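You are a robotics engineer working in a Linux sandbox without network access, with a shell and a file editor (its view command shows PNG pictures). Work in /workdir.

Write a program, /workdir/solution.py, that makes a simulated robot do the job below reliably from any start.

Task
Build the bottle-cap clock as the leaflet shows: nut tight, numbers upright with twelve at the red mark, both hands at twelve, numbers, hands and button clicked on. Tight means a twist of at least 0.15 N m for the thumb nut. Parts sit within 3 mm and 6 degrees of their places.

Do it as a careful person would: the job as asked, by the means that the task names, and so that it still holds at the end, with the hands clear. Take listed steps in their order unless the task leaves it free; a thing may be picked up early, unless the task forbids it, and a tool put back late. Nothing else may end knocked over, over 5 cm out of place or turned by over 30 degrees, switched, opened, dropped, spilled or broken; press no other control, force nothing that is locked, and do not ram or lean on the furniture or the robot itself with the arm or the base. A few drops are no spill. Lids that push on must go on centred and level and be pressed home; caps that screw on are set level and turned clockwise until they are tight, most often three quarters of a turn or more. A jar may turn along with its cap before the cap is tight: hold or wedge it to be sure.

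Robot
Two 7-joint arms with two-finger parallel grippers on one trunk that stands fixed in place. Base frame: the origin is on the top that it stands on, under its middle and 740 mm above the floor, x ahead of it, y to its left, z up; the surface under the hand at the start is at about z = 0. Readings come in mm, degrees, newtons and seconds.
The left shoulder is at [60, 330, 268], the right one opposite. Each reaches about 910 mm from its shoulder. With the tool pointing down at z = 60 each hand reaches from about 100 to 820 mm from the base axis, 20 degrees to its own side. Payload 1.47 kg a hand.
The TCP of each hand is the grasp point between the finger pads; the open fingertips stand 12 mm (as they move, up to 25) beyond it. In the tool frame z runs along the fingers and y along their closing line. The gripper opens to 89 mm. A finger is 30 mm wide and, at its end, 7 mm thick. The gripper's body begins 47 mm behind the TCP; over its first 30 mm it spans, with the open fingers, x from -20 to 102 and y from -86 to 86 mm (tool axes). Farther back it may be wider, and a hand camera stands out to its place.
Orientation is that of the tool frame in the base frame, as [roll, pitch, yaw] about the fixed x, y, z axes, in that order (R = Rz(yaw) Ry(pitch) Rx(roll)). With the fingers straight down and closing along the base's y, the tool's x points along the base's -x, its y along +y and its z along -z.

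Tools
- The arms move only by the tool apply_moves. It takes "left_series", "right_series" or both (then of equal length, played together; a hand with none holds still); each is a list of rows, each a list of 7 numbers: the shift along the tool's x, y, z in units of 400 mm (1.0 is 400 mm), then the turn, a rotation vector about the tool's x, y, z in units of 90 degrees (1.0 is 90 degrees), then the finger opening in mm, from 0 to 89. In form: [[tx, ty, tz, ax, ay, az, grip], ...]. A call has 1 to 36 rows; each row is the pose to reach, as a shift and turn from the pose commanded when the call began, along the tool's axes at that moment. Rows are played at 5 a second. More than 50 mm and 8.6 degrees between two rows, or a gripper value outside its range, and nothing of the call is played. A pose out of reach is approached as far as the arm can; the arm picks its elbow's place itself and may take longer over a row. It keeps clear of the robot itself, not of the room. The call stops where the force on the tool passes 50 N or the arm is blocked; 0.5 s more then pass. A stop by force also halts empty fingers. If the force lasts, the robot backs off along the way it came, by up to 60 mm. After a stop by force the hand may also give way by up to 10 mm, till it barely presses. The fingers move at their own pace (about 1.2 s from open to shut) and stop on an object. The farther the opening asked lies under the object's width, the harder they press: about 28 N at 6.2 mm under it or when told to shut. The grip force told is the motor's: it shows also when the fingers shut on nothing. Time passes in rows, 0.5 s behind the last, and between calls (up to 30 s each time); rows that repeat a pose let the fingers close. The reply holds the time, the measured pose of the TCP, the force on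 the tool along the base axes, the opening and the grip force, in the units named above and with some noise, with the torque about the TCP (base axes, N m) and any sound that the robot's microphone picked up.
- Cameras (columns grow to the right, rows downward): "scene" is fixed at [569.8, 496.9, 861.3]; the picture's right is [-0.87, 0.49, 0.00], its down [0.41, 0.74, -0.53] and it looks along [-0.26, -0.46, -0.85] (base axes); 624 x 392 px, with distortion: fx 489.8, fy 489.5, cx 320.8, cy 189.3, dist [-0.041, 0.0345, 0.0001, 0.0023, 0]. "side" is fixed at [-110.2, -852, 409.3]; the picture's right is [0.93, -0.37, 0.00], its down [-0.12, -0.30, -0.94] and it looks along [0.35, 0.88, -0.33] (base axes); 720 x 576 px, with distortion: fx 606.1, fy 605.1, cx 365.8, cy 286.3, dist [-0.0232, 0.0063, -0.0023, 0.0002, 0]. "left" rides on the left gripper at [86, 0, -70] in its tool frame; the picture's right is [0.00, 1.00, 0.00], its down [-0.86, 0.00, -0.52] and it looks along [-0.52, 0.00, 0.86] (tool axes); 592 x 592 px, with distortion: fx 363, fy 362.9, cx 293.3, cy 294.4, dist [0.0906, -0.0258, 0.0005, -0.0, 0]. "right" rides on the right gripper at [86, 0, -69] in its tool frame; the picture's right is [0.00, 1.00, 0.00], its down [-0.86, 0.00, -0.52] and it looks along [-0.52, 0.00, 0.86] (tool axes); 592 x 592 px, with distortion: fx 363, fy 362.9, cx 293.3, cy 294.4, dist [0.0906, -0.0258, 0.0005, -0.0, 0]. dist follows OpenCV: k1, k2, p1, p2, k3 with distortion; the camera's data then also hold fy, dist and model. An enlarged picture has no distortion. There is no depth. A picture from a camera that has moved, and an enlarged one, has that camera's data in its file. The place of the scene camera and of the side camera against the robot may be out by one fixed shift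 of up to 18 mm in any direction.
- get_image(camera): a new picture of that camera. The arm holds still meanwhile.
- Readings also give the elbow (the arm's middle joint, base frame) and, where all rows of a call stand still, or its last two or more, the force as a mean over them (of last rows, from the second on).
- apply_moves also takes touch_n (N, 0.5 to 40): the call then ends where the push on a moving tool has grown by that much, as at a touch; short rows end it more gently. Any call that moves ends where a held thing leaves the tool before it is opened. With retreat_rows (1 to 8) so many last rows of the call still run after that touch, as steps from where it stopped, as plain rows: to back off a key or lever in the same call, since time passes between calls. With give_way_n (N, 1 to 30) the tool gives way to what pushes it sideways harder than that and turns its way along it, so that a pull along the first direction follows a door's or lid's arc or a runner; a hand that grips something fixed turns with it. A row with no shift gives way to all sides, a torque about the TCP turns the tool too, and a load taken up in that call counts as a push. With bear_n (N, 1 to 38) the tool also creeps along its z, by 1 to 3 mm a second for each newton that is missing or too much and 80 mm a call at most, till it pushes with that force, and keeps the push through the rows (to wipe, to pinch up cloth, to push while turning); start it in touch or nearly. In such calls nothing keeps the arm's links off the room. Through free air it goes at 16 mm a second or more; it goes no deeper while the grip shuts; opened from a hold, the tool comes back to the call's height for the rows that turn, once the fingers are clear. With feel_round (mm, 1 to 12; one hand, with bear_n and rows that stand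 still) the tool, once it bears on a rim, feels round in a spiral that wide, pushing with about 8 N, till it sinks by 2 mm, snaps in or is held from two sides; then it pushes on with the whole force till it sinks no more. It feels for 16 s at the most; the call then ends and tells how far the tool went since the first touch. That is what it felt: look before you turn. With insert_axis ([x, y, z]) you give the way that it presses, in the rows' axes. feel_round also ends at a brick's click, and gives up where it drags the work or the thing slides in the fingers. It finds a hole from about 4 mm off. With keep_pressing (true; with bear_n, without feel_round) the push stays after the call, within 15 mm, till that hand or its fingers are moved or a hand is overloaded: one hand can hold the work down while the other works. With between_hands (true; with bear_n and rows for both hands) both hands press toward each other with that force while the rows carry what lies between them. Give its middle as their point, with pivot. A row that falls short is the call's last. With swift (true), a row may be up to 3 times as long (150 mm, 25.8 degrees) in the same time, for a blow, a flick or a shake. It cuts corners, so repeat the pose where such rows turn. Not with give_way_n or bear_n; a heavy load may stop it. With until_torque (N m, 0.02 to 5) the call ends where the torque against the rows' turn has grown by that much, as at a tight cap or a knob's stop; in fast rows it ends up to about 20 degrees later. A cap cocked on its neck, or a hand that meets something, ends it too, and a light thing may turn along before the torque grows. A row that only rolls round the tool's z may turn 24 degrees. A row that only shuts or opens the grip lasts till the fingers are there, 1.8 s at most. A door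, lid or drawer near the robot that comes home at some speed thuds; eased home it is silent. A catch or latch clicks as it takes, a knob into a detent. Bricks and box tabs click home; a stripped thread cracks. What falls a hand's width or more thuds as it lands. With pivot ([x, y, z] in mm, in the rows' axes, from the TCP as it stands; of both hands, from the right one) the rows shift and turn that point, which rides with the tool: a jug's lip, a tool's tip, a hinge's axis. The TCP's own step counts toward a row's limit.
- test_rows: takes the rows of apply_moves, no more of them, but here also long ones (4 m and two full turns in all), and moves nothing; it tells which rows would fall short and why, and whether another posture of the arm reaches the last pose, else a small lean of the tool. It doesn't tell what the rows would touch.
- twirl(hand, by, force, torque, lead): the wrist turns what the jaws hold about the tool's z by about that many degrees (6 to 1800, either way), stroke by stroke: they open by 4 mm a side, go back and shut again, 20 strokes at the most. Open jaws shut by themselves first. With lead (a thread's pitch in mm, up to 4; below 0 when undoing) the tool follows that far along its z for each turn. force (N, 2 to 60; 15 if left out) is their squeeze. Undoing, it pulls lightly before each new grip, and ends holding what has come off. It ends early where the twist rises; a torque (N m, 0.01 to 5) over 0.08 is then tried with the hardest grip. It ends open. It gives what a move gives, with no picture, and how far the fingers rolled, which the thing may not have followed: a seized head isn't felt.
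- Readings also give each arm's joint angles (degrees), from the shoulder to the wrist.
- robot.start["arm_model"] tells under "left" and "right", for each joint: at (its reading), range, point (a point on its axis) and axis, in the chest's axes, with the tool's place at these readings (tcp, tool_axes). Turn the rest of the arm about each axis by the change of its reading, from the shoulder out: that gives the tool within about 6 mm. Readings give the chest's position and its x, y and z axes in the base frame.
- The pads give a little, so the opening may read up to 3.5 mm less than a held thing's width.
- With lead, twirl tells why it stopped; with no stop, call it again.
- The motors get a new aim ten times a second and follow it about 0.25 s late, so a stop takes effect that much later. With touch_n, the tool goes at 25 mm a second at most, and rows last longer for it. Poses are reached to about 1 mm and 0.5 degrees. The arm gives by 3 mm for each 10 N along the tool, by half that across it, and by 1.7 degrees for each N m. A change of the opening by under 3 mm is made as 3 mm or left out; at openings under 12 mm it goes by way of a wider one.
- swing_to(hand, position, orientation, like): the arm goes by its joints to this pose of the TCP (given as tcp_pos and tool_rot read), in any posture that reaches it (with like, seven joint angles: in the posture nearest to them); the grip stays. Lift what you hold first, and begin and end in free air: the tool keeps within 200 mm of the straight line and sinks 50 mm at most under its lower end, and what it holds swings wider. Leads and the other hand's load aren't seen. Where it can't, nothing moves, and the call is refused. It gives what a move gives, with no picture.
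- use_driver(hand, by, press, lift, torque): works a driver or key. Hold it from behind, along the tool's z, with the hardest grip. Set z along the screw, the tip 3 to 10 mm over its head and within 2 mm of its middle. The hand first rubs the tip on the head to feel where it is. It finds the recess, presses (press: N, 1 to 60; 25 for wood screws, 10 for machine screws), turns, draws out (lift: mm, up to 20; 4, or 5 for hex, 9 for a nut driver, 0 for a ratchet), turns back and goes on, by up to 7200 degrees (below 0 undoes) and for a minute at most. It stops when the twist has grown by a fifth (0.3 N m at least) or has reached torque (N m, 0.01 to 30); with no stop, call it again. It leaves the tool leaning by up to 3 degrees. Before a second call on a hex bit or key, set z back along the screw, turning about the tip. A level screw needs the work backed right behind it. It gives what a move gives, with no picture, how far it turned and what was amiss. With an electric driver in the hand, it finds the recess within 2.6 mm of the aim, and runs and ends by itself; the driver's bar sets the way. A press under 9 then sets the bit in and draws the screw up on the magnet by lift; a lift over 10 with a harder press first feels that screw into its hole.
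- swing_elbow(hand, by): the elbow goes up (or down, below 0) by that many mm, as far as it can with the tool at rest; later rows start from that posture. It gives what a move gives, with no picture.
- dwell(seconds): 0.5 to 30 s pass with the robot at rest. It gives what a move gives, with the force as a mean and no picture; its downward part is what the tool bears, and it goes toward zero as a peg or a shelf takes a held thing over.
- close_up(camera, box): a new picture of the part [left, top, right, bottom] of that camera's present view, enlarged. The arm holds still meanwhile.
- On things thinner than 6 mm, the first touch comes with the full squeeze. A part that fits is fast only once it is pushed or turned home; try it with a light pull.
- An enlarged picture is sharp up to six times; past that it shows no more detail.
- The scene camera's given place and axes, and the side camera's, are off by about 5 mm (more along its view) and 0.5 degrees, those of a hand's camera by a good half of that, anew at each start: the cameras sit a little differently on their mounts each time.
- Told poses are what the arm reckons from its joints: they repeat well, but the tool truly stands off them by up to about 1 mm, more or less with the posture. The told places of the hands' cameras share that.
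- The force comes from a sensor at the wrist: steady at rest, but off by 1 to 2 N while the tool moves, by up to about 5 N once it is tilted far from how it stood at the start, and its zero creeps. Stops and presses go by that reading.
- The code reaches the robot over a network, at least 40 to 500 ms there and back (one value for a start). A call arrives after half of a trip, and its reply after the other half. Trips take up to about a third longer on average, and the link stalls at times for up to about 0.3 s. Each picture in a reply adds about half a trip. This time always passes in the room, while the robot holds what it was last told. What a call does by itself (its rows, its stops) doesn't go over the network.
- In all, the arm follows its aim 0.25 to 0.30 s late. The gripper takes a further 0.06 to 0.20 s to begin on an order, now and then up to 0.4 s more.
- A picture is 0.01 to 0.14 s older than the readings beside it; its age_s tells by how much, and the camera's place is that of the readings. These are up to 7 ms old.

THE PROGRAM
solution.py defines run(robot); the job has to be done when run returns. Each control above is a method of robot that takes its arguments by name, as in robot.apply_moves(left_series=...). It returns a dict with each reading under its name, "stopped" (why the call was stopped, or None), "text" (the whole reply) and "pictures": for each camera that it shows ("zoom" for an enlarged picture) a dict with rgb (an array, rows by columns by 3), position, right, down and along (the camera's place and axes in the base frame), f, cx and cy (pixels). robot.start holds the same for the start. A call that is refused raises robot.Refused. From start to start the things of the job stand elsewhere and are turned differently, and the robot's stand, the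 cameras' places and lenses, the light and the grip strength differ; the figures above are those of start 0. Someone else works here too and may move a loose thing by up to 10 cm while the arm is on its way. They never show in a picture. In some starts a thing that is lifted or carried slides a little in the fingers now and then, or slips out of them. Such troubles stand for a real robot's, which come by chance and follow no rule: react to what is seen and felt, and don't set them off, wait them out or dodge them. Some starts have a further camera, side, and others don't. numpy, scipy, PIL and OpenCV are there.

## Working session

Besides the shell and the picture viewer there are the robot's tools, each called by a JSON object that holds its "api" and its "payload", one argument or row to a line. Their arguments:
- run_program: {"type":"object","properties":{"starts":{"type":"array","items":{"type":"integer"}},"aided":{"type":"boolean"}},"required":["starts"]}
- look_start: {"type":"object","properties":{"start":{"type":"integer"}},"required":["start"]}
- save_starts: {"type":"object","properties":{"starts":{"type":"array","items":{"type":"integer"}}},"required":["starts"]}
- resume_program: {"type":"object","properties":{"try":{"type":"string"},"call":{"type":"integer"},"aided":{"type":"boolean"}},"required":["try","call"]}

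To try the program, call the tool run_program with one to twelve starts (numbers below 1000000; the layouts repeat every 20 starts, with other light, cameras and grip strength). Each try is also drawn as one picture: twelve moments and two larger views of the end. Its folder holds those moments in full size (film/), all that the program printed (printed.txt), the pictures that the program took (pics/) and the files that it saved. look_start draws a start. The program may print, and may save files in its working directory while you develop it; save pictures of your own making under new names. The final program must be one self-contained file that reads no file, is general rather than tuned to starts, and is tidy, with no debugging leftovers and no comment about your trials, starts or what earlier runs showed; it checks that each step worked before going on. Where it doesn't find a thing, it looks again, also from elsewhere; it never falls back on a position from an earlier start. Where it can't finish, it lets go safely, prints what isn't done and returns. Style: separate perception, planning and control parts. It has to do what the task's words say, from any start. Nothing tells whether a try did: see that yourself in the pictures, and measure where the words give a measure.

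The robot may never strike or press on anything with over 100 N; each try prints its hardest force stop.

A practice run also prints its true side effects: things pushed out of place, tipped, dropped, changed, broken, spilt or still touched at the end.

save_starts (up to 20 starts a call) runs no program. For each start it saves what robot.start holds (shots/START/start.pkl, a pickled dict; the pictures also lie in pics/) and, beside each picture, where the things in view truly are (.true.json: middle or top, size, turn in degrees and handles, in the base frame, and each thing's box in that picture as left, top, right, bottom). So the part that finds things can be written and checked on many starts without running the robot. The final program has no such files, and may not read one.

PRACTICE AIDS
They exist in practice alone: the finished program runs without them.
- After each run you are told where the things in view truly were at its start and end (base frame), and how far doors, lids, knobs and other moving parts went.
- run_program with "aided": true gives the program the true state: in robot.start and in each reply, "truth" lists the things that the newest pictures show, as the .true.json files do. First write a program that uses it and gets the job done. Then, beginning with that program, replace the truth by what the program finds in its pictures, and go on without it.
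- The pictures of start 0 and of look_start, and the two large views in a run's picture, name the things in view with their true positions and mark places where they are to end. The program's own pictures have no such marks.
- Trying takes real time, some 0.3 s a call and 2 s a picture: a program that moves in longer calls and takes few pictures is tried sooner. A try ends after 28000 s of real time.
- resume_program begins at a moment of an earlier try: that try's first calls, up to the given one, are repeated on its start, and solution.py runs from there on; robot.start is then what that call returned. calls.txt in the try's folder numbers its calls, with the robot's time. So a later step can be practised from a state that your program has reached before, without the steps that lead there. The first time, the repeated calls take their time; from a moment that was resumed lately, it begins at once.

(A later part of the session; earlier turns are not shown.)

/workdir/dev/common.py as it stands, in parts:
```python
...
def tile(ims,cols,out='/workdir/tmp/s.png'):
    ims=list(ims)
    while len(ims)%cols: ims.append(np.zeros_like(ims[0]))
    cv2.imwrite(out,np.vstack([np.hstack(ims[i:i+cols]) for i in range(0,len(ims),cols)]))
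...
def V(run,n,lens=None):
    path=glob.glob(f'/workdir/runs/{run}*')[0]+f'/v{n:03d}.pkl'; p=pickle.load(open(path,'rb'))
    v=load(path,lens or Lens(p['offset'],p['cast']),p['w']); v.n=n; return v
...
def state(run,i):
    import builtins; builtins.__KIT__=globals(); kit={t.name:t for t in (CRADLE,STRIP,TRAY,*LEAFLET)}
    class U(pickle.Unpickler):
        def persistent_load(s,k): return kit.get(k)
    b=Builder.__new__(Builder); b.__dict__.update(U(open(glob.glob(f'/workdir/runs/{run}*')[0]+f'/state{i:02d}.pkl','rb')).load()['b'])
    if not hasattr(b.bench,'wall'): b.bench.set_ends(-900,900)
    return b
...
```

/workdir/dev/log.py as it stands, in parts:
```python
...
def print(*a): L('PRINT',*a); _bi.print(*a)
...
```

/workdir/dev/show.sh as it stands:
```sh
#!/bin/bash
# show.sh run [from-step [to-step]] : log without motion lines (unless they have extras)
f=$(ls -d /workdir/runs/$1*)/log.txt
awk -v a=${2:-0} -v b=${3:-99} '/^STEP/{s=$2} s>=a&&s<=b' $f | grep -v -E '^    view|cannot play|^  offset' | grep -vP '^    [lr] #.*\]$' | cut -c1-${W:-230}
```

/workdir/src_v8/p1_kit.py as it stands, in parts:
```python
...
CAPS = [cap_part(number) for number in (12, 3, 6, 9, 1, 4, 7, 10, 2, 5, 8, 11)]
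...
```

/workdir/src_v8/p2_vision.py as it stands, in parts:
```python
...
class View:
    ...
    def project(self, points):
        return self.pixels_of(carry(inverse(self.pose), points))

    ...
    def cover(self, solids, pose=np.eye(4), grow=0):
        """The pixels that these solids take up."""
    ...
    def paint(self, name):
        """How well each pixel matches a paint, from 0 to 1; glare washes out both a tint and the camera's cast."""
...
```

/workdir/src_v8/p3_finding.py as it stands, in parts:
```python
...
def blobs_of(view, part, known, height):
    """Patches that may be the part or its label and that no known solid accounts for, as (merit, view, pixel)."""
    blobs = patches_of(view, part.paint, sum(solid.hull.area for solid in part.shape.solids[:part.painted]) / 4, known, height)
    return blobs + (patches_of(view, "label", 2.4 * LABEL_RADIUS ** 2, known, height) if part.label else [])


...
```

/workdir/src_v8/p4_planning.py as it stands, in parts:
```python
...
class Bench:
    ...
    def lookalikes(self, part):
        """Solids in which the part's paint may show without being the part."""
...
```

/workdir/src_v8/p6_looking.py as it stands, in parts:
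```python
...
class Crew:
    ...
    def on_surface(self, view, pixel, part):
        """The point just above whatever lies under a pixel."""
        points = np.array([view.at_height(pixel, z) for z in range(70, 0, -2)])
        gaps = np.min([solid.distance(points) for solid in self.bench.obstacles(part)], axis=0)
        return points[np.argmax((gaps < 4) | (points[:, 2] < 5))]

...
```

```bash
cd /workdir && cat > tmp/t1.py <<'E'
exec(open('dev/common.py').read())
ims=[]
for r,ns,pt in (('055_start150',(135,145),(396,118,40)),):
    b=state(r,17); cap=[c for c in CAPS if c.number==11][0]
    b.bench.poses.pop(cap,None)
    for n in ns:
        v=V(r,n); known=b.bench.lookalikes(cap)
        print(n,'cast',v.lens.cast)
        for m,_,px in sorted(blobs_of(v,cap,known,12),key=lambda b:-b[0])[:8]: print('  ',round(m,2),px,b.on_surface(v,px,cap))
        c=v.project(np.array(pt,float)); print(c)
        x0,y0=(c-60).astype(int)
        for im in (np.clip(v.rgb[:,:,::-1],0,255),np.dstack([v.paint('teal')*255,v.paint('label')*255,v.cover(known,grow=3)*128])):
            ims.append(cv2.resize(im[y0:y0+120,x0:x0+120].astype(np.uint8),(480,480),interpolation=cv2.INTER_NEAREST))
tile(ims,4)
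E
python3 tmp/t1.py; W=220 dev/show.sh 055_start151 17 | cut -c1-220 | head -60
```

```text
135 cast [-0.04 -0.  ]
   0.52 [370.43 386.11] [ 327.97 -140.66   12.  ]
   0.32 [270.03 479.47] [ 110.92 -213.05   14.  ]
   0.26 [221.35 413.89] [148.16 -64.8   14.  ]
   0.08 [353.26 463.12] [ 237.45 -241.86   24.  ]
[288.21 194.65]
145 cast [-0.04 -0.  ]
   0.71 [380.1  403.65] [ 327.41 -135.48   12.  ]
   0.41 [276.46 489.39] [ 110.45 -212.18   14.  ]
[325.45 229.78]
STEP 17 cap 11 after call 679 real 1004
  plan cap 11 R grasp [179.0, -218.6, 49.7, 40.5, 20.0] to [413.4, 139.5, 64.6, 29.9, 19.7] part [416.4, 141.2, 37.94, -0.05, 0.28] room 8.0 hold [12.27, -0.0, 23.95] cpu 3.14
 > take cap 11
  refine cap 11 v [145] [182.2, -217.23, 22.97, 10.56, 0.0] d [0.51, -0.91, -0.03, 0.0, 0.0, 0.04] shown 1.0
 > insert cap 11
    r #697 1418.5 [315.0, -46.7, 79.5, 35.3, 19.4] w 23.6 F [1.1, -0.4, 1.9] stopped in row 11 (right hand): the held thing left the tool; the commanded pose is now the measured one
PRINT Setback: the right arm was stopped in row 11 (right hand): the held thing left the tool.
 > let_go
 > search cap 11
 > read_caps
  tray [229.76, -168.58, 0.0, 5.4, 0.0] {}
  tray [230.88, -185.09, 0.0, 5.5, 0.0] {}
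 > locate cap 11 [269.06, -36.38, 4.0]
  near cap 11 [149, 150, 151] [270.52, -36.09, 0.36, 118.54, 0.67] shown 1.0 cpu 2.87
  refine cap 11 v [149, 150, 151] [270.59, -36.13, 0.35, 118.53, 0.0] d [-0.06, -0.04, -0.01, 0.0, 0.0, -0.01] shown 1.0
  plan cap 11 R grasp [270.5, -41.1, 25.4, 88.5, 0.0] to [412.0, 143.7, 63.0, -30.0, 0.3] part [416.4, 141.2, 37.94, -0.05, 0.28] room 8.0 hold [5.0, -0.0, 25.09] cpu 0.63
 > take cap 11
  refine cap 11 v [152] [270.66, -36.07, 0.44, 118.51, 0.0] d [0.01, -0.09, 0.1, 0.0, 0.0, -0.02] shown 1.0
 > insert cap 11
    r #736 1517.8 [407.7, 144.5, 76.4, -28.6, 0.4] w 23.1 F [1.2, -0.2, 2.1] stopped in row 23 (right hand): the held thing left the tool; the commanded pose is now the measured one
PRINT Setback: the right arm was stopped in row 23 (right hand): the held thing left the tool.
 > let_go
 > search cap 11
 > read_caps
  tray [230.91, -185.2, 0.0, 5.51, 0.0] {}
  tray [229.61, -168.65, 0.0, 5.44, 0.0] {}
 > locate cap 11 [362.3, -127.19, 12.0]
  near cap 11 [156, 157, 158] None shown False cpu 2.4
 > locate cap 11 [461.42, -161.48, 14.0]
  near cap 11 [159, 160, 161] None shown False cpu 1.99
 > locate cap 11 [159.17, -89.81, 30.0]
  near cap 11 [162, 163, 164] None shown False cpu 2.17
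 > locate cap 11 [359.82, -119.35, 12.0]
  near cap 11 [166, 167, 168] None shown False cpu 2.9
 > locate cap 11 [158.71, -89.72, 30.0]
  near cap 11 [169, 170, 171] None shown False cpu 1.92
 > locate cap 11 [471.49, -161.18, 14.0]
  near cap 11 [172, 173, 174] None shown False cpu 2.13
 > locate cap 11 [390.7, -344.74, 12.0]
  near cap 11 [176, 177, 178] None shown False cpu 2.07
 > locate cap 11 [374.8, -590.96, 4.0]
  near cap 11 [179, 180, 181] None shown False cpu 2.08
 > locate cap 11 [441.23, -163.78, 16.0]
  near cap 11 [182, 183, 184] None shown False cpu 2.6
 > locate cap 11 [386.86, -343.63, 12.0]
  near cap 11 [186, 187, 188] None shown False cpu 1.94
 > locate cap 11 [319.21, -589.62, 4.0]
  near cap 11 [189, 190, 191] None shown False cpu 2.07
 > locate cap 11 [32.51, -589.29, 4.0]
  near cap 11 [192, 193, 194] None shown False cpu 1.97
 > locate cap 11 [385.4, -350.53, 14.0]
  near cap 11 [198, 199, 200] None shown False cpu 2.08
 > locate cap 11 [225.32, 97.83, 14.0]
  near cap 11 [201, 202, 203] None shown False cpu 2.45
 > locate cap 11 [-41.86, -334.86, 4.0]
  near cap 11 [204, 205, 206] None shown False cpu 2.26
 > locate cap 11 [386.5, -352.38, 14.0]
  near cap 11 [211, 212, 213] None shown False cpu 2.1
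 > locate cap 11 [259.14, -291.35, 4.0]
  near cap 11 [214, 215, 216] None shown False cpu 2.19
```

View /workdir/tmp/s.png

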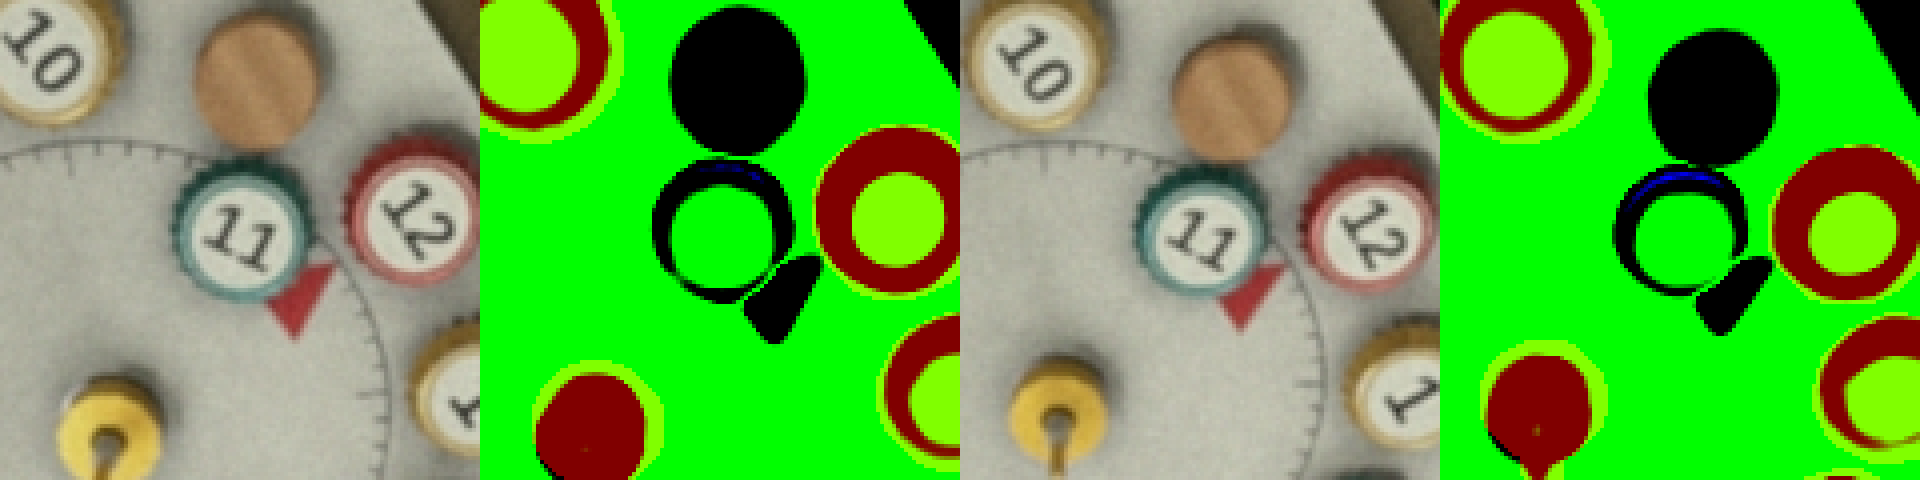

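```bash
cd /workdir && cat > tmp/t1.py <<'E'
exec(open('dev/common.py').read())
ims=[]
for r,ns,pt in (('055_start151',(155,165),(370,162,42)),):
    b=state(r,17); cap=[c for c in CAPS if c.number==11][0]
    b.bench.poses.pop(cap,None)
    for n in ns:
        v=V(r,n); known=b.bench.lookalikes(cap)
        print(n,'cast',v.lens.cast)
        for m,_,px in sorted(blobs_of(v,cap,known,12),key=lambda b:-b[0])[:8]: print('  ',round(m,2),px,b.on_surface(v,px,cap))
        c=v.project(np.array(pt,float)); print(c)
        x0,y0=(c-60).astype(int)
        for im in (np.clip(v.rgb[:,:,::-1],0,255),np.dstack([v.paint('teal')*255,v.paint('label')*255,v.cover(known,grow=3)*128])):
            ims.append(cv2.resize(im[y0:y0+120,x0:x0+120].astype(np.uint8),(480,480),interpolation=cv2.INTER_NEAREST))
tile(ims,4)
E
python3 tmp/t1.py; sed -n 60,200p src/p4*
```

```text
155 cast [-0.05  0.03]
   0.67 [394.99 364.77] [ 362.3  -127.19   12.  ]
   0.37 [484.46 344.81] [ 461.42 -161.48   14.  ]
   0.3 [246.35 428.4 ] [ 145.26 -103.54   14.  ]
[240.6  172.48]
165 cast [-0.05  0.03]
   0.87 [401.95 384.46] [ 359.82 -119.35   12.  ]
   0.29 [258.23 441.2 ] [ 145.39 -105.77   14.  ]
   0.17 [500.74 369.68] [ 471.49 -161.18   14.  ]
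[282.46 206.17]

    def polar(self, tool, angles=None):
        """A tool pose as azimuth, radius and height about the foot, two angles of lean and the roll."""
        x, y, z = place_of(tool) - self.foot
        azimuth = bearing((x, y))
        local = turn(z=-azimuth) @ tool @ turn(x=180)
        lean = unit(np.cross(UP, local[:3, 2])) * tilt_of(local)
        roll = yaw_of(turn(*-lean) @ local)
        if angles is not None:
            roll = self.roll_sense * angles[6] + wrap(roll - self.roll_sense * angles[6])
        return np.array([azimuth, math.hypot(x, y), z, lean[0], lean[1], roll])

    def from_polar(self, values):
        azimuth, radius, z, lean_x, lean_y, roll = values
        return (frame(self.foot) @ turn(z=azimuth) @ shift(radius, 0, z) @ turn(lean_x, lean_y)
                @ turn(z=roll) @ turn(x=180))


def is_colourless(part):
    return bool(part.label) or part.paint in ("black", "steel")


class Bench:
    """Where the things on the table are known to be, and which parts are fitted."""

    def __init__(self, chains):
        self.poses, self.fitted = {}, []
        self.robot = [turned_body([(60, 0), (60, 330)], 12, centre)
                      for centre in [(10, 0)] + [chain.foot[:2] for chain in chains]]
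        self.back_row = box((BACK_ROW + 15, TABLE_X[1] + 100), TABLE_Y, (0, 230))
        self.papers, self.stands, self.bare_spots = [], [], []
        self.set_ends(TABLE_Y[0], max(chain.foot[1] for chain in chains) + 65)

    def set_ends(self, right, left):
        self.ends = right, left
        self.wall = box((-500, 1200), (left + WALL_GAP, left + 500), (0, 1200))

    def solids(self, thing):
        return [solid.moved(self.poses[thing]) for solid in (*thing.shape.solids, *thing.posts)]

    def obstacles(self, without=None):
        return ([*self.robot, self.back_row, self.wall, *self.papers, *self.stands]
                + [solid for thing in self.poses if thing is not without for solid in self.solids(thing)])

    def near(self, point, without, within=150):
        """The solids that may hide something at the point."""
        return [solid for solid in self.obstacles(without) if solid.distance(point) < within and solid.high[2] > point[2]]

    def lookalikes(self, part):
        """Solids in which the part's paint may show without being the part."""
        alike = [other for other in self.poses if isinstance(other, Part) and other not in (part, MOVEMENT)
                 and (other.paint == part.paint or (is_colourless(other) and is_colourless(part)))]
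        solids = [solid for other in alike for solid in self.solids(other)]
        if MOVEMENT in self.fitted:
            solids += [solid.moved(self.poses[MOVEMENT]) for solid in SHAFT.solids]
        if DIAL in self.poses and part.paint == "red":
            solids.append(prism(RED_MARK[:, :2], (DIAL_FACE - 1, DIAL_FACE)).moved(self.poses[DIAL]))
        return self.robot + self.papers + solids

    def lies_on(self, thing, point):
        return thing.shape.solids[0].distance(carry(inverse(self.poses[thing]), point) * (1, 1, 0) + UP) < 0

    def move(self, thing, pose):
        """Takes a new pose for a thing; what is fitted to the board or lies on the tray moves along."""
        change, riders = pose @ inverse(self.poses[thing]), self.fitted if thing is DIAL else []
        if thing is TRAY:
            riders = [cap for cap in CAPS if cap in self.poses and self.lies_on(TRAY, place_of(self.poses[cap]))]
        self.poses.update({rider: change @ self.poses[rider] for rider in riders})
        self.poses[thing] = pose

    def way_off_robot(self, part, pose):
        """A level shift that takes a part away from a column of the robot, if it stands right beside one."""
        cloud = part_cloud(part).moved(shift(z=2) @ pose)
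        column = min(self.robot, key=lambda solid: solid.distance(cloud.points).min())
        away = unit((place_of(pose) - column.corners.mean(axis=0)) * (1, 1, 0))
        wanted = 25 - column.distance(cloud.points).min()
        others = [solid for solid in self.obstacles(part) if solid is not column]
        return away * (wanted > 0 and max(0, cloud.free_run(others, away, 1, wanted + 3)))

    def seat(self, part):
        """The pose in which the part is to end; the board's lies halfway between the cradle's middle and the shaft."""
        base = self.poses[CRADLE if part in (MOVEMENT, DIAL) else DIAL]
        if part is MOVEMENT:
            x, y = 0, 0
        elif part.number:
            x, y, _ = peg_place(part.number)
        else:
            x, y, _ = carry(inverse(base) @ self.poses[MOVEMENT], (0, 0, 45)) * (0.5 if part is DIAL else 1)
        return base @ shift(x, y, SEATS[part].height)

    def free_spots(self, part, point, count=3):
        """Places on the bare table with room for the part and the fingers, those near a point and roomy first."""
        places, spots = np.reshape(self.bare_spots, (-1, 3)), []
        room = np.min([solid.distance(places + 5 * UP) for solid in self.obstacles(part)], axis=0)
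        order = np.argsort(np.linalg.norm(places - point, axis=1) - 1.5 * np.minimum(room, 110))
        for place in places[order[room[order] > 40 + part.size / 3]]:
            if len(spots) < count and all(length(place - other) > 70 for other in spots):
                spots.append(place)
        return spots


@dataclass
class Cloud:
    """Points on a moving thing, each with the room that it needs."""
    points: np.ndarray
    radii: np.ndarray

    @staticmethod
    def around(solids, step, radius):
        points = np.vstack([solid.skin(step) for solid in solids])
        return Cloud(points, np.full(len(points), float(radius)))

    def moved(self, pose):
        return Cloud(carry(pose, self.points), self.radii)

    def __add__(self, other):
        return Cloud(np.vstack([self.points, other.points]), np.r_[self.radii, other.radii])

    def clearance(self, obstacles, enough=12.0):
        """The least distance to the table and the obstacles, up to enough."""
        least = min(enough, (self.points[:, 2] - self.radii).min())
        low = self.points - (self.radii + enough)[:, None]
        high = self.points + (self.radii + enough)[:, None]
        lowest, highest = low.min(axis=0), high.max(axis=0)
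        for solid in obstacles:
            if np.all(solid.low < highest) and np.all(solid.high > lowest):
                near = np.flatnonzero(low[:, 2] < solid.high[2])
                near = near[np.all((low[near] < solid.high) & (high[near] > solid.low), axis=1)]
                if len(near):
                    least = min(least, (solid.distance(self.points[near]) - self.radii[near]).min())
        return least

    def room_below(self, obstacles, margin):
        """How far the points can sink and still keep a margin."""
        depth = 0.0
        for _ in range(8):
            step = self.moved(shift(z=-depth)).clearance(obstacles, 40) - margin
            if step < 1:
                break
            depth += step
        return depth
```

View /workdir/tmp/s.png

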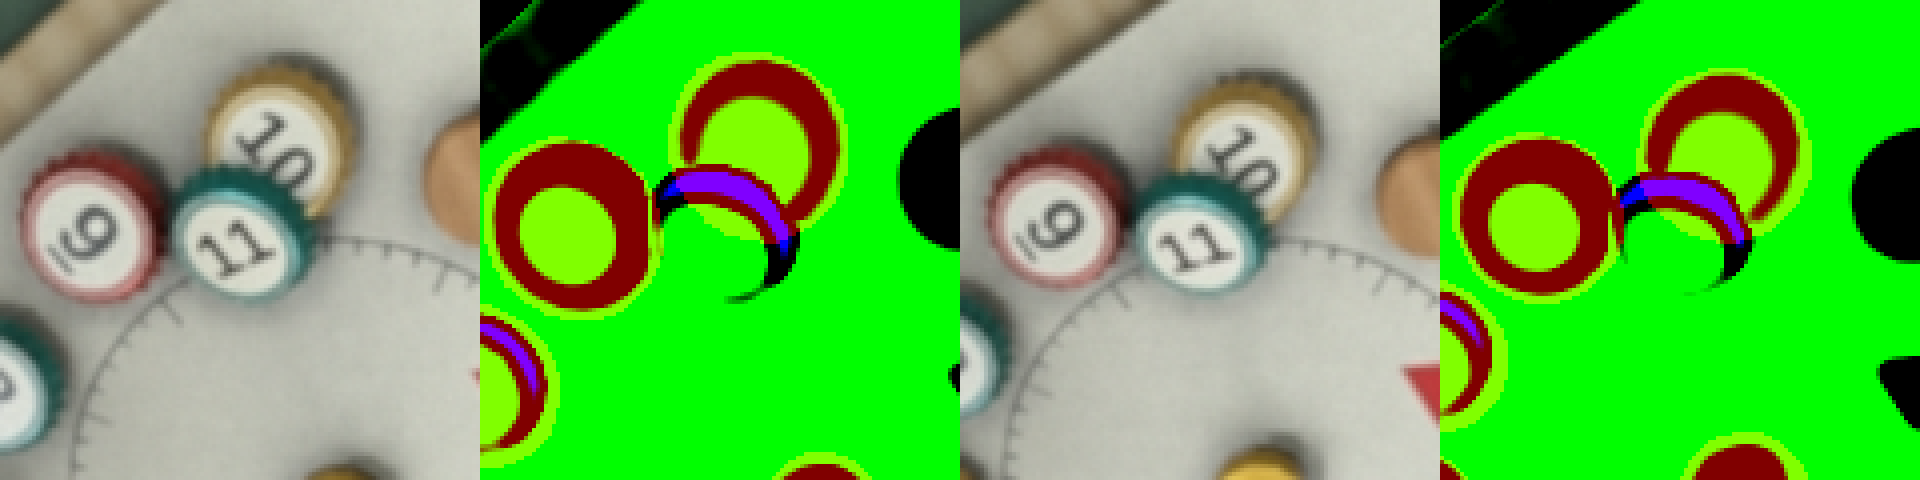

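```bash
cd /workdir && cat src/p1*; cat dev/renear.py; grep -n "lookalikes" src/* dev/*.py
```

```text
# ---------------------------------------------------------------------------
# The shapes of the kit and of the hand
# ---------------------------------------------------------------------------

CRADLE_FLOOR, CRADLE_SEAT = 12.0, 28.0
DIAL_FACE, PEG_TOP, PEG_CIRCLE = 5.0, 14.0, 82.0
RISER_TOP, STRIP_TOP, TRAY_TOP = 35.0, 10.0, 12.0
CAP_TOP, LABEL_RADIUS = 6.7, 10.8

# The outlines of the digits on the caps: right and up in tenths of a mm.
DIGITS = {
    "0": "-1,72 -19,68 -27,63 -34,55 -42,35 -44,2 -41,-26 -32,-45 -27,-51 -17,-56 -6,-59 4,-59 20,-54 28,-48 33,-40 "
         "38,-29 42,-15 43,18 39,39 36,48 30,58 18,68 / -4,52 3,52 11,47 15,39 18,23 18,-11 15,-27 10,-36 1,-40 -8,-38 "
         "-14,-32 -18,-21 -19,-7 -19,20 -17,39 -13,46 -9,50",
    "1": "-8,69 -39,48 -39,30 -12,47 -9,46 -9,-37 -11,-38 -39,-38 -40,-55 -37,-57 45,-57 44,-38 17,-38 16,-37 16,68",
    "2": "-26,64 -32,59 -39,50 -43,39 -43,34 -20,33 -17,41 -13,47 -7,49 1,49 6,48 12,44 15,37 15,30 8,18 -22,-9 "
         "-38,-27 -45,-39 -45,-56 41,-57 41,-37 -15,-36 -11,-28 24,2 34,14 39,29 39,40 36,51 27,62 12,68 -10,69",
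    "3": "-9,69 -20,67 -31,61 -40,51 -45,37 -21,34 -17,44 -13,48 -5,51 5,49 11,44 14,38 14,30 12,25 4,19 -15,16 -15,-2 "
         "3,-3 11,-7 17,-15 16,-27 13,-31 8,-35 -7,-37 -17,-32 -23,-20 -46,-22 -47,-24 -41,-39 -30,-50 -15,-56 5,-57 "
         "16,-55 27,-50 34,-44 39,-36 41,-26 41,-17 39,-8 29,2 14,8 26,13 33,20 38,30 38,41 36,49 32,56 23,64 9,69",
    "4": "5,69 -48,-11 -49,-29 -48,-31 7,-31 9,-33 9,-56 31,-57 33,-31 47,-31 49,-30 49,-13 33,-12 32,-11 32,68 / 8,44 "
         "8,-11 -27,-12 -28,-10",
    "5": "-38,69 -42,0 -19,0 -8,7 5,7 9,5 15,0 18,-7 19,-17 17,-25 14,-30 4,-37 -7,-37 -13,-35 -18,-31 -22,-23 -45,-24 "
         "-43,-35 -39,-42 -33,-48 -19,-55 -9,-57 4,-57 19,-53 27,-49 34,-42 41,-30 43,-19 43,-8 41,3 37,11 32,18 27,22 "
         "16,26 -2,27 -17,21 -16,50 -14,51 36,51 36,68",
    "6": "0,69 -11,68 -20,64 -28,59 -34,51 -39,41 -43,27 -44,-6 -40,-27 -31,-43 -24,-50 -16,-54 -5,-57 6,-57 15,-55 "
         "24,-51 33,-43 40,-28 41,-9 39,1 35,9 29,16 22,21 11,23 -3,23 -11,19 -19,12 -21,13 -20,27 -17,37 -13,43 -6,49 "
         "-2,51 6,50 12,45 17,38 38,42 33,54 25,63 13,68 / -3,6 4,5 11,1 15,-4 17,-11 17,-21 14,-30 10,-35 3,-38 "
         "-4,-38 -11,-34 -16,-27 -19,-18 -19,-9 -15,-1 -10,4",
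    "7": "-43,69 -43,49 18,48 -3,15 -14,-5 -21,-24 -24,-39 -25,-56 -1,-57 3,-29 10,-8 22,17 42,49 42,68",
    "8": "-16,68 -26,64 -32,60 -38,54 -42,44 -42,33 -39,23 -32,15 -22,9 -34,3 -41,-5 -45,-16 -44,-31 -38,-43 -27,-52 "
         "-9,-57 12,-56 23,-53 30,-48 36,-42 41,-33 43,-17 38,-4 31,3 19,9 29,15 37,24 39,33 39,43 33,56 27,62 21,65 "
         "5,69 / -11,-1 -5,1 4,0 10,-2 15,-7 17,-14 17,-25 15,-32 11,-37 3,-40 -5,-40 -13,-37 -17,-33 -20,-25 -20,-12 "
         "-16,-5 / -9,51 4,52 12,46 15,39 15,31 13,24 9,20 3,18 -6,18 -11,20 -15,24 -17,29 -17,41 -15,47",
    "9": "-9,69 -27,63 -34,58 -40,50 -45,33 -43,12 -38,2 -33,-4 -28,-8 -18,-12 -1,-12 8,-8 17,-1 17,-10 15,-23 10,-31 "
         "5,-36 -1,-38 -7,-38 -13,-36 -17,-32 -21,-25 -39,-27 -42,-29 -37,-42 -29,-51 -16,-56 1,-57 9,-55 19,-51 "
         "27,-44 32,-37 37,-25 40,-12 41,21 36,45 26,59 19,65 11,68 / -5,51 1,50 8,47 14,39 16,31 16,21 13,13 7,7 -1,5 "
         "-8,6 -13,9 -18,16 -20,23 -20,33 -17,43 -11,49",
}


@dataclass
class Patch:
    """Points of a thing, all at one height, that show a paint; with a weight below 0, that don't."""
    paint: str
    z: float
    points: np.ndarray
    weight: float = 1.0


@dataclass(eq=False)
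class Thing:
    """Something on the table.

    The pattern is how a large thing looks from above, and the front is what
    tells its four quarter turns apart. Posts stand on it, mostly out of sight.
    """
    name: str
    shape: Shape
    pattern: tuple = ()
    front: tuple = ()
    posts: tuple = ()

    @property
    def corners(self):
        return np.vstack([solid.corners for solid in self.shape.solids])

    @property
    def middle(self):
        return (self.corners.min(axis=0) + self.corners.max(axis=0)) / 2

    @property
    def size(self):
        return float(np.ptp(self.corners, axis=0).max())


@dataclass(eq=False)
class Grip:
    """A way to hold a part.

    Each hold is a frame on the part whose y axis is a line along which the
    fingers can close; they then stand width apart and may touch the part
    between the two heights of the band. A makeshift grip has a cost. For a
    thin part the fingertips go up to graze mm lower than is clear, or until
    they touch; only their corners get hold of a flat one on a bare top.
    """
    width: float
    band: tuple
    holds: list
    cost: float = 0.0
    graze: float = 0.0
    by_corners: bool = False


@dataclass(eq=False)
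class Part(Thing):
    """A thing that the robot handles, by the first of its grips where it can.

    After a turn by period about z it looks the same. The first of its solids,
    as many as painted says, have its paint. Let go at a tilt under topple, it
    falls upright. A cap also has a number and a label.
    """
    paint: str = ""
    grips: tuple = ()
    period: float = 360.0
    painted: int = 1
    topple: float = 35.0
    number: int = 0
    label: Shape = None

    @property
    def width(self):
        return self.grips[0].width

    def turned_over(self, pose):
        """The pose with the part's main body in the same place, but upside down."""
        middle = frame(self.shape.solids[0].corners.mean(axis=0))
        return pose @ middle @ turn(x=180) @ inverse(middle)


def turns(step, first=0.0):
    return [turn(z=angle) for angle in np.arange(first, 360, step)]


def peg_place(hour):
    return PEG_CIRCLE * heading(-30 * hour)


def area(half_x, half_y, centres=((0, 0),), step=4.0):
    """Points that fill a rectangle about each of the centres."""
    xs, ys = (np.linspace(-half, half, round(2 * half / step) + 1) for half in (half_x, half_y))
    return np.array([(centre[0] + x, centre[1] + y) for centre in centres for x in xs for y in ys])


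def border(half_x, half_y):
    """Points in a narrow band just outside a rectangle."""
    points = area(half_x + 12, half_y + 12)
    return points[np.any(np.abs(points) > (half_x + 2, half_y + 2), axis=1)]


def cradle_shape():
    solids = [box((-118, 118), (-118, 118), (0, CRADLE_FLOOR)), box((-34.4, -29.2), (-34.4, 34.4), (12, 16.6))]
    for side in (1, -1):
        solids += [box((-29.2, 34.4), (side * 29.2, side * 34.4), (12, 16.6)),
                   box((29.2, 34.4), (side * 13.3, side * 29.2), (12, 16.6))]
        for end in (1, -1):
            solids += [box((end * 80.3, end * 115.6), (side * 80.3, side * 115.6), (12, CRADLE_SEAT)),
                       box((end * 80.3, end * 115.6), (side * 106.3, side * 115.6), (CRADLE_SEAT, 31.2)),
                       box((end * 106.3, end * 115.6), (side * 80.3, side * 106.3), (CRADLE_SEAT, 31.2))]
    screws = [(circle(4.05, 12.2, 16, centre), UP) for centre in itertools.product((-55, 55), (-100, 100))]
    return Shape(solids, screws, step=3)


def dial_shape():
    pegs = [turned_body([(12.9, DIAL_FACE), (12.9, 12.4), (11.4, PEG_TOP)], 24, peg[:2]) for peg in PEGS]
    return Shape([box((-105, 105), (-105, 105), (0, DIAL_FACE))] + pegs,
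                 marks=[(circle(4.75, DIAL_FACE, 16), UP), (RED_MARK, UP)],
                 lines=[(circle(62.9, DIAL_FACE, 96), UP)], step=4)


def shaft_solids():
    return [turned_body([(4.0, 16), (4.0, 33.5), (3.0, 35)], 24), turned_body([(2.8, 35), (2.8, 44.3), (2.0, 45.3)], 24),
            turned_body([(1.75, 45.3), (1.75, 56.6), (1.0, 58)], 24)]


def bored(solids, radius, height, step=1.0):
    """The shape of solids with a hole along z through them."""
    return Shape(solids, [(circle(radius, height, 24), UP), (circle(radius, 0, 24), -UP)], step=step)


def hand_shape(reach, root, belly, bore):
    blade = [(6.5, root), (0.7 * reach, belly), (reach, 0), (0.7 * reach, -belly), (6.5, -root)]
    return bored([turned_body([(7.5, 0), (7.5, 9)], 24), prism(blade, (0.2, 1.4))], bore, 9)


def number_outlines(number):
    """The printed number as closed outlines in the cap's frame."""
    scale, middles = (1.004, [(0, 0)]) if number < 10 else (0.79, [(-4.13, 0.15), (3.97, 0.15)])
    outlines = [np.array([pair.split(",") for pair in outline.split()], float) * scale / 10 + middle
                for digit, middle in zip(str(number), middles) for outline in DIGITS[digit].split("/")]
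    if number in (6, 9):
        outlines.append(np.array([(-3.5, -8.5), (3.5, -8.5), (3.5, -7.2), (-3.5, -7.2)]))
    return [np.c_[outline[:, 1], -outline[:, 0], np.full(len(outline), CAP_TOP)] for outline in outlines]


def cap_part(number):
    marks = number_outlines(number) + [circle(LABEL_RADIUS, CAP_TOP)]
    return Part(f"cap {number}", Shape([turned_body([(15.7, 0), (13.6, 5.2), (12.4, CAP_TOP)], 24)]),
                paint=("red", "yellow", "teal")[number % 3], grips=[Grip(31.4, (0, 4.5), turns(15), graze=1.0)],
                topple=67, number=number, label=Shape([], [(mark, UP) for mark in marks]))


PEGS = [peg_place(hour) for hour in range(12)]
RED_MARK = np.array([(63.0, 0, DIAL_FACE), (44.1, 9.4, DIAL_FACE), (44.1, -9.4, DIAL_FACE)])
TRAY_PLACES = [np.array([x, y, 23.0]) for x in (-52, 0, 52) for y in (-78, -26, 26, 78)]

CRADLE = Thing("cradle", cradle_shape(), (
    Patch("wood", 12, area(112, 112)), Patch("wood", 12, border(118, 118), -1),
    Patch("orange", 28, area(12, 12, list(itertools.product((-98, 98), repeat=2))), 0.5),
    Patch("orange", 12, area(12, 12, ((98, 0), (-98, 0), (0, 98), (0, -98))), -0.5)),
    (Patch("orange", 16.6, area(0, 8, [(-31.8, 0)])), Patch("orange", 14, area(0, 8, [(31.8, 0)]), -1)))
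STRIP = Thing("strip", Shape([box((-120, 120), (-50, 50), (0, STRIP_TOP))], step=3), (
    Patch("wood", STRIP_TOP, area(116, 46)), Patch("wood", STRIP_TOP, border(120, 50), -1)))
TRAY = Thing("tray", Shape([box((-80, 80), (-104, 104), (0, TRAY_TOP))], step=3), (
    Patch("wood", 30, area(6, 6, TRAY_PLACES), -1), Patch("wood", TRAY_TOP, area(76, 100), 1),
    Patch("wood", TRAY_TOP, border(80, 104), -1)),
    posts=tuple(turned_body([(11, TRAY_TOP), (11, 27), (10, 28)], 24, place[:2]) for place in TRAY_PLACES))
POSTS = Shape([*TRAY.shape.solids, *TRAY.posts], step=1.5)
SHAFT = Shape(shaft_solids())
HANGER = Shape([box((27.8, 51.8), (-9.7, 9.7), (0, 2))], play=0.6)
RISER = turned_body([(100, 0), (100, RISER_TOP)], 16)

DIAL = Part("board", dial_shape(), (
    Patch("pale", DIAL_FACE, area(100, 100)), Patch("pale", DIAL_FACE, border(105, 105), -0.7),
    Patch("wood", PEG_TOP, area(6, 6, PEGS))),
    (Patch("red", DIAL_FACE, area(4, 4, [(49, 0)])),),
    grips=[Grip(25.8, (DIAL_FACE, 12.4), [frame(peg) @ turn(z=side + bearing(peg)) for peg in PEGS for side in (90, -90)])])
MOVEMENT = Part("movement", Shape([box((-27.8, 27.8), (-27.8, 27.8), (0, 15.8)), *HANGER.solids, *SHAFT.solids],
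                                  step=1.5, play=0.6),
                paint="black", grips=[Grip(56, (5.5, 16), turns(90)), Grip(8, (22, 33), turns(15), 2.0)])
WASHER = Part("washer", bored([turned_body([(12, 0), (12, 1.6)])], 4.4, 1.6),
              paint="steel", period=30,
              grips=[Grip(24, (-1, 1.6), turns(15)), Grip(24, (0, 1.6), turns(15), graze=4.0, by_corners=True)])
NUT = Part("nut", bored([turned_body([(11.5, 0), (11.5, 9)], 12)], 4.3, 9),
           paint="yellow", grips=[Grip(22.2, (0, 9), turns(30, 15))], period=30, topple=55)
CAPS = [cap_part(number) for number in (12, 3, 6, 9, 1, 4, 7, 10, 2, 5, 8, 11)]
HOUR_HAND = Part("hour hand", hand_shape(46, 3.05, 6.0, 2.9),
                 paint="black", grips=[Grip(15, (0, 9), turns(15))], painted=2)
MINUTE_HAND = Part("minute hand", hand_shape(64, 3.0, 3.9, 1.85),
                   paint="blue", grips=[Grip(15, (0, 9), turns(15))], painted=2)
BUTTON = Part("button", Shape([turned_body([(6.5, 0), (6.5, 9), (3.5, 11.5)], 24)], [(circle(1.85, 0, 24), -UP)]),
              paint="red", grips=[Grip(13, (0, 9), turns(15))], period=30)
HANDS = (HOUR_HAND, MINUTE_HAND)


@dataclass
class Seat:
    """Where a part ends, as the height of its underside above that of the cradle or the board.

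    It begins to enter mouth mm higher, and can be let go from slack mm higher
    on. The fingers bring it no lower than drop mm above its seat, and with a
    push of so many N at most.
    """
    height: float
    mouth: float
    slack: float
    drop: float = 0.0
    push: float = 3.5


SEATS = {MOVEMENT: Seat(CRADLE_FLOOR, 5, 2.4), DIAL: Seat(CRADLE_SEAT, 42, 2), WASHER: Seat(DIAL_FACE, 37, 14, 4),
         NUT: Seat(6.6, 35.5, 7.5), HOUR_HAND: Seat(18.4, 24, 8.4, push=6), MINUTE_HAND: Seat(28.6, 13.7, 9.7, push=6),
         BUTTON: Seat(38, 4.5, 2.5), **{cap: Seat(9.2, 5, 2.5) for cap in CAPS}}

PAD_HALF_WIDTH = 15.0


def fingertip(opening):
    """How far the fingertips stand beyond the TCP; they swing on links of 55 mm."""
    return math.sqrt(55 ** 2 - (opening / 2 - 9) ** 2) - 29.75


def finger_solids(opening, tip=None):
    tip = fingertip(opening) if tip is None else tip
    solids = []
    for side in (1, -1):
        sections = [((-16, 16), (0, 7), (0, 42))], [((-9, 9), (3, 13), (9,)), ((-13, 13), (3, 36), (52, 70))]
        for group in sections:
            solids.append(Solid([(x, side * (opening / 2 + y), tip - z)
                                 for section in group for x, y, z in itertools.product(*section)]))
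    return solids


def body_solids(opening):
    span = max(55, opening / 2 + 42)
    return [box((-20, 20), (-span, span), (-77, -47)), box((20, 102), (-35, 35), (-100, -47)),
            box((-55, 45), (-52, 52), (-150, -77)), turned_body([(45, -280), (45, -150)], 12)]
exec(open('/workdir/dev/common.py').read())
import re,time
kit={t.name:t for t in LEAFLET}
def cases(run):
    d=glob.glob(f'/workdir/runs/{run}*')[0]; step=0; cur=None; out=[]
    for l in open(d+'/log.txt'):
        m=re.match(r'STEP (\d+)',l)
        if m: step=int(m[1])
        m=re.match(r' > locate (.*) (\[.*\])',l)
        if m: cur=dict(part=kit[m[1]],point=np.array(eval(m[2])),step=step,views=[],old=None,open=True); out.append(cur); continue
        if cur and cur['open']:
            m=re.match(r'    view (\d+)',l)
            if m and len(cur['views'])<3: cur['views'].append(int(m[1]))
            if l.startswith('  agree') : cur['views']=[]
            m=re.match(r'  (?:blobs|near) .*?\] (None|\[.*?\])',l)
            if m: cur['old']=eval(m[1]); cur['open']=m[1]=='None'
            if re.match(r' > |STEP',l): cur['open']=False
    return out
if __name__=='__main__':
  for run in sys.argv[1].split(','):
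    for c in cases(run):
        if len(sys.argv)>2 and not re.match(sys.argv[2],c['part'].name): continue
        part=c['part']
        try: b=state(run,c['step']+(c['step']==3)).bench
        except Exception: continue
        if c['step']==3:
            for p in LOOSE_PARTS[LOOSE_PARTS.index(part):]: b.poses.pop(p,None)
            b.stands=b.stands[:1]
        b.poses.pop(part,None)
        if not hasattr(b,'back_row'): b.back_row=box((BACK_ROW + 15, TABLE_X[1] + 100), TABLE_Y, (0, 230))
        if len(c['views'])<2: continue
        views=[V(run,n) for n in c['views']]; t=time.process_time()
        r=pose_near(views,part,c['point'],b.lookalikes(part),b.near(c['point']-5*UP,part))
        print(run,part.name,c['views'],'old',c['old'],'new',P6(r),'DIFF' if (r is None)!=(c['old'] is None) or (r is not None and (length(P6(r)[:3]-np.array(c['old'][:3]))>1.0 or abs(P6(r)[4]-c['old'][4])>6)) else '','%.1fs'%(time.process_time()-t),flush=True)
src/p3_finding.py:140:    def __init__(self, views, part, point, lookalikes, others):
src/p3_finding.py:152:            doubtful = np.where(shows > 0, view.cover(lookalikes, grow=2), view.cover(others))
src/p3_finding.py:217:def pose_near(views, part, point, lookalikes, others):
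src/p3_finding.py:219:    silhouettes = Silhouettes(views, part, point, lookalikes, others)
src/p4_planning.py:108:    def lookalikes(self, part):
src/p6_looking.py:242:        blobs = [blob for view in views for blob in blobs_of(view, part, self.bench.lookalikes(part), 12)]
src/p6_looking.py:268:        pose = pose_near(views, part, point, bench.lookalikes(part), others) if len(views) > 1 else None
dev/reblob.py:15:                v=V(run,n); f=blobs_of(v,part,b.bench.lookalikes(part),point[2])
dev/renear.py:33:        r=pose_near(views,part,c['point'],b.lookalikes(part),b.near(c['point']-5*UP,part))
```

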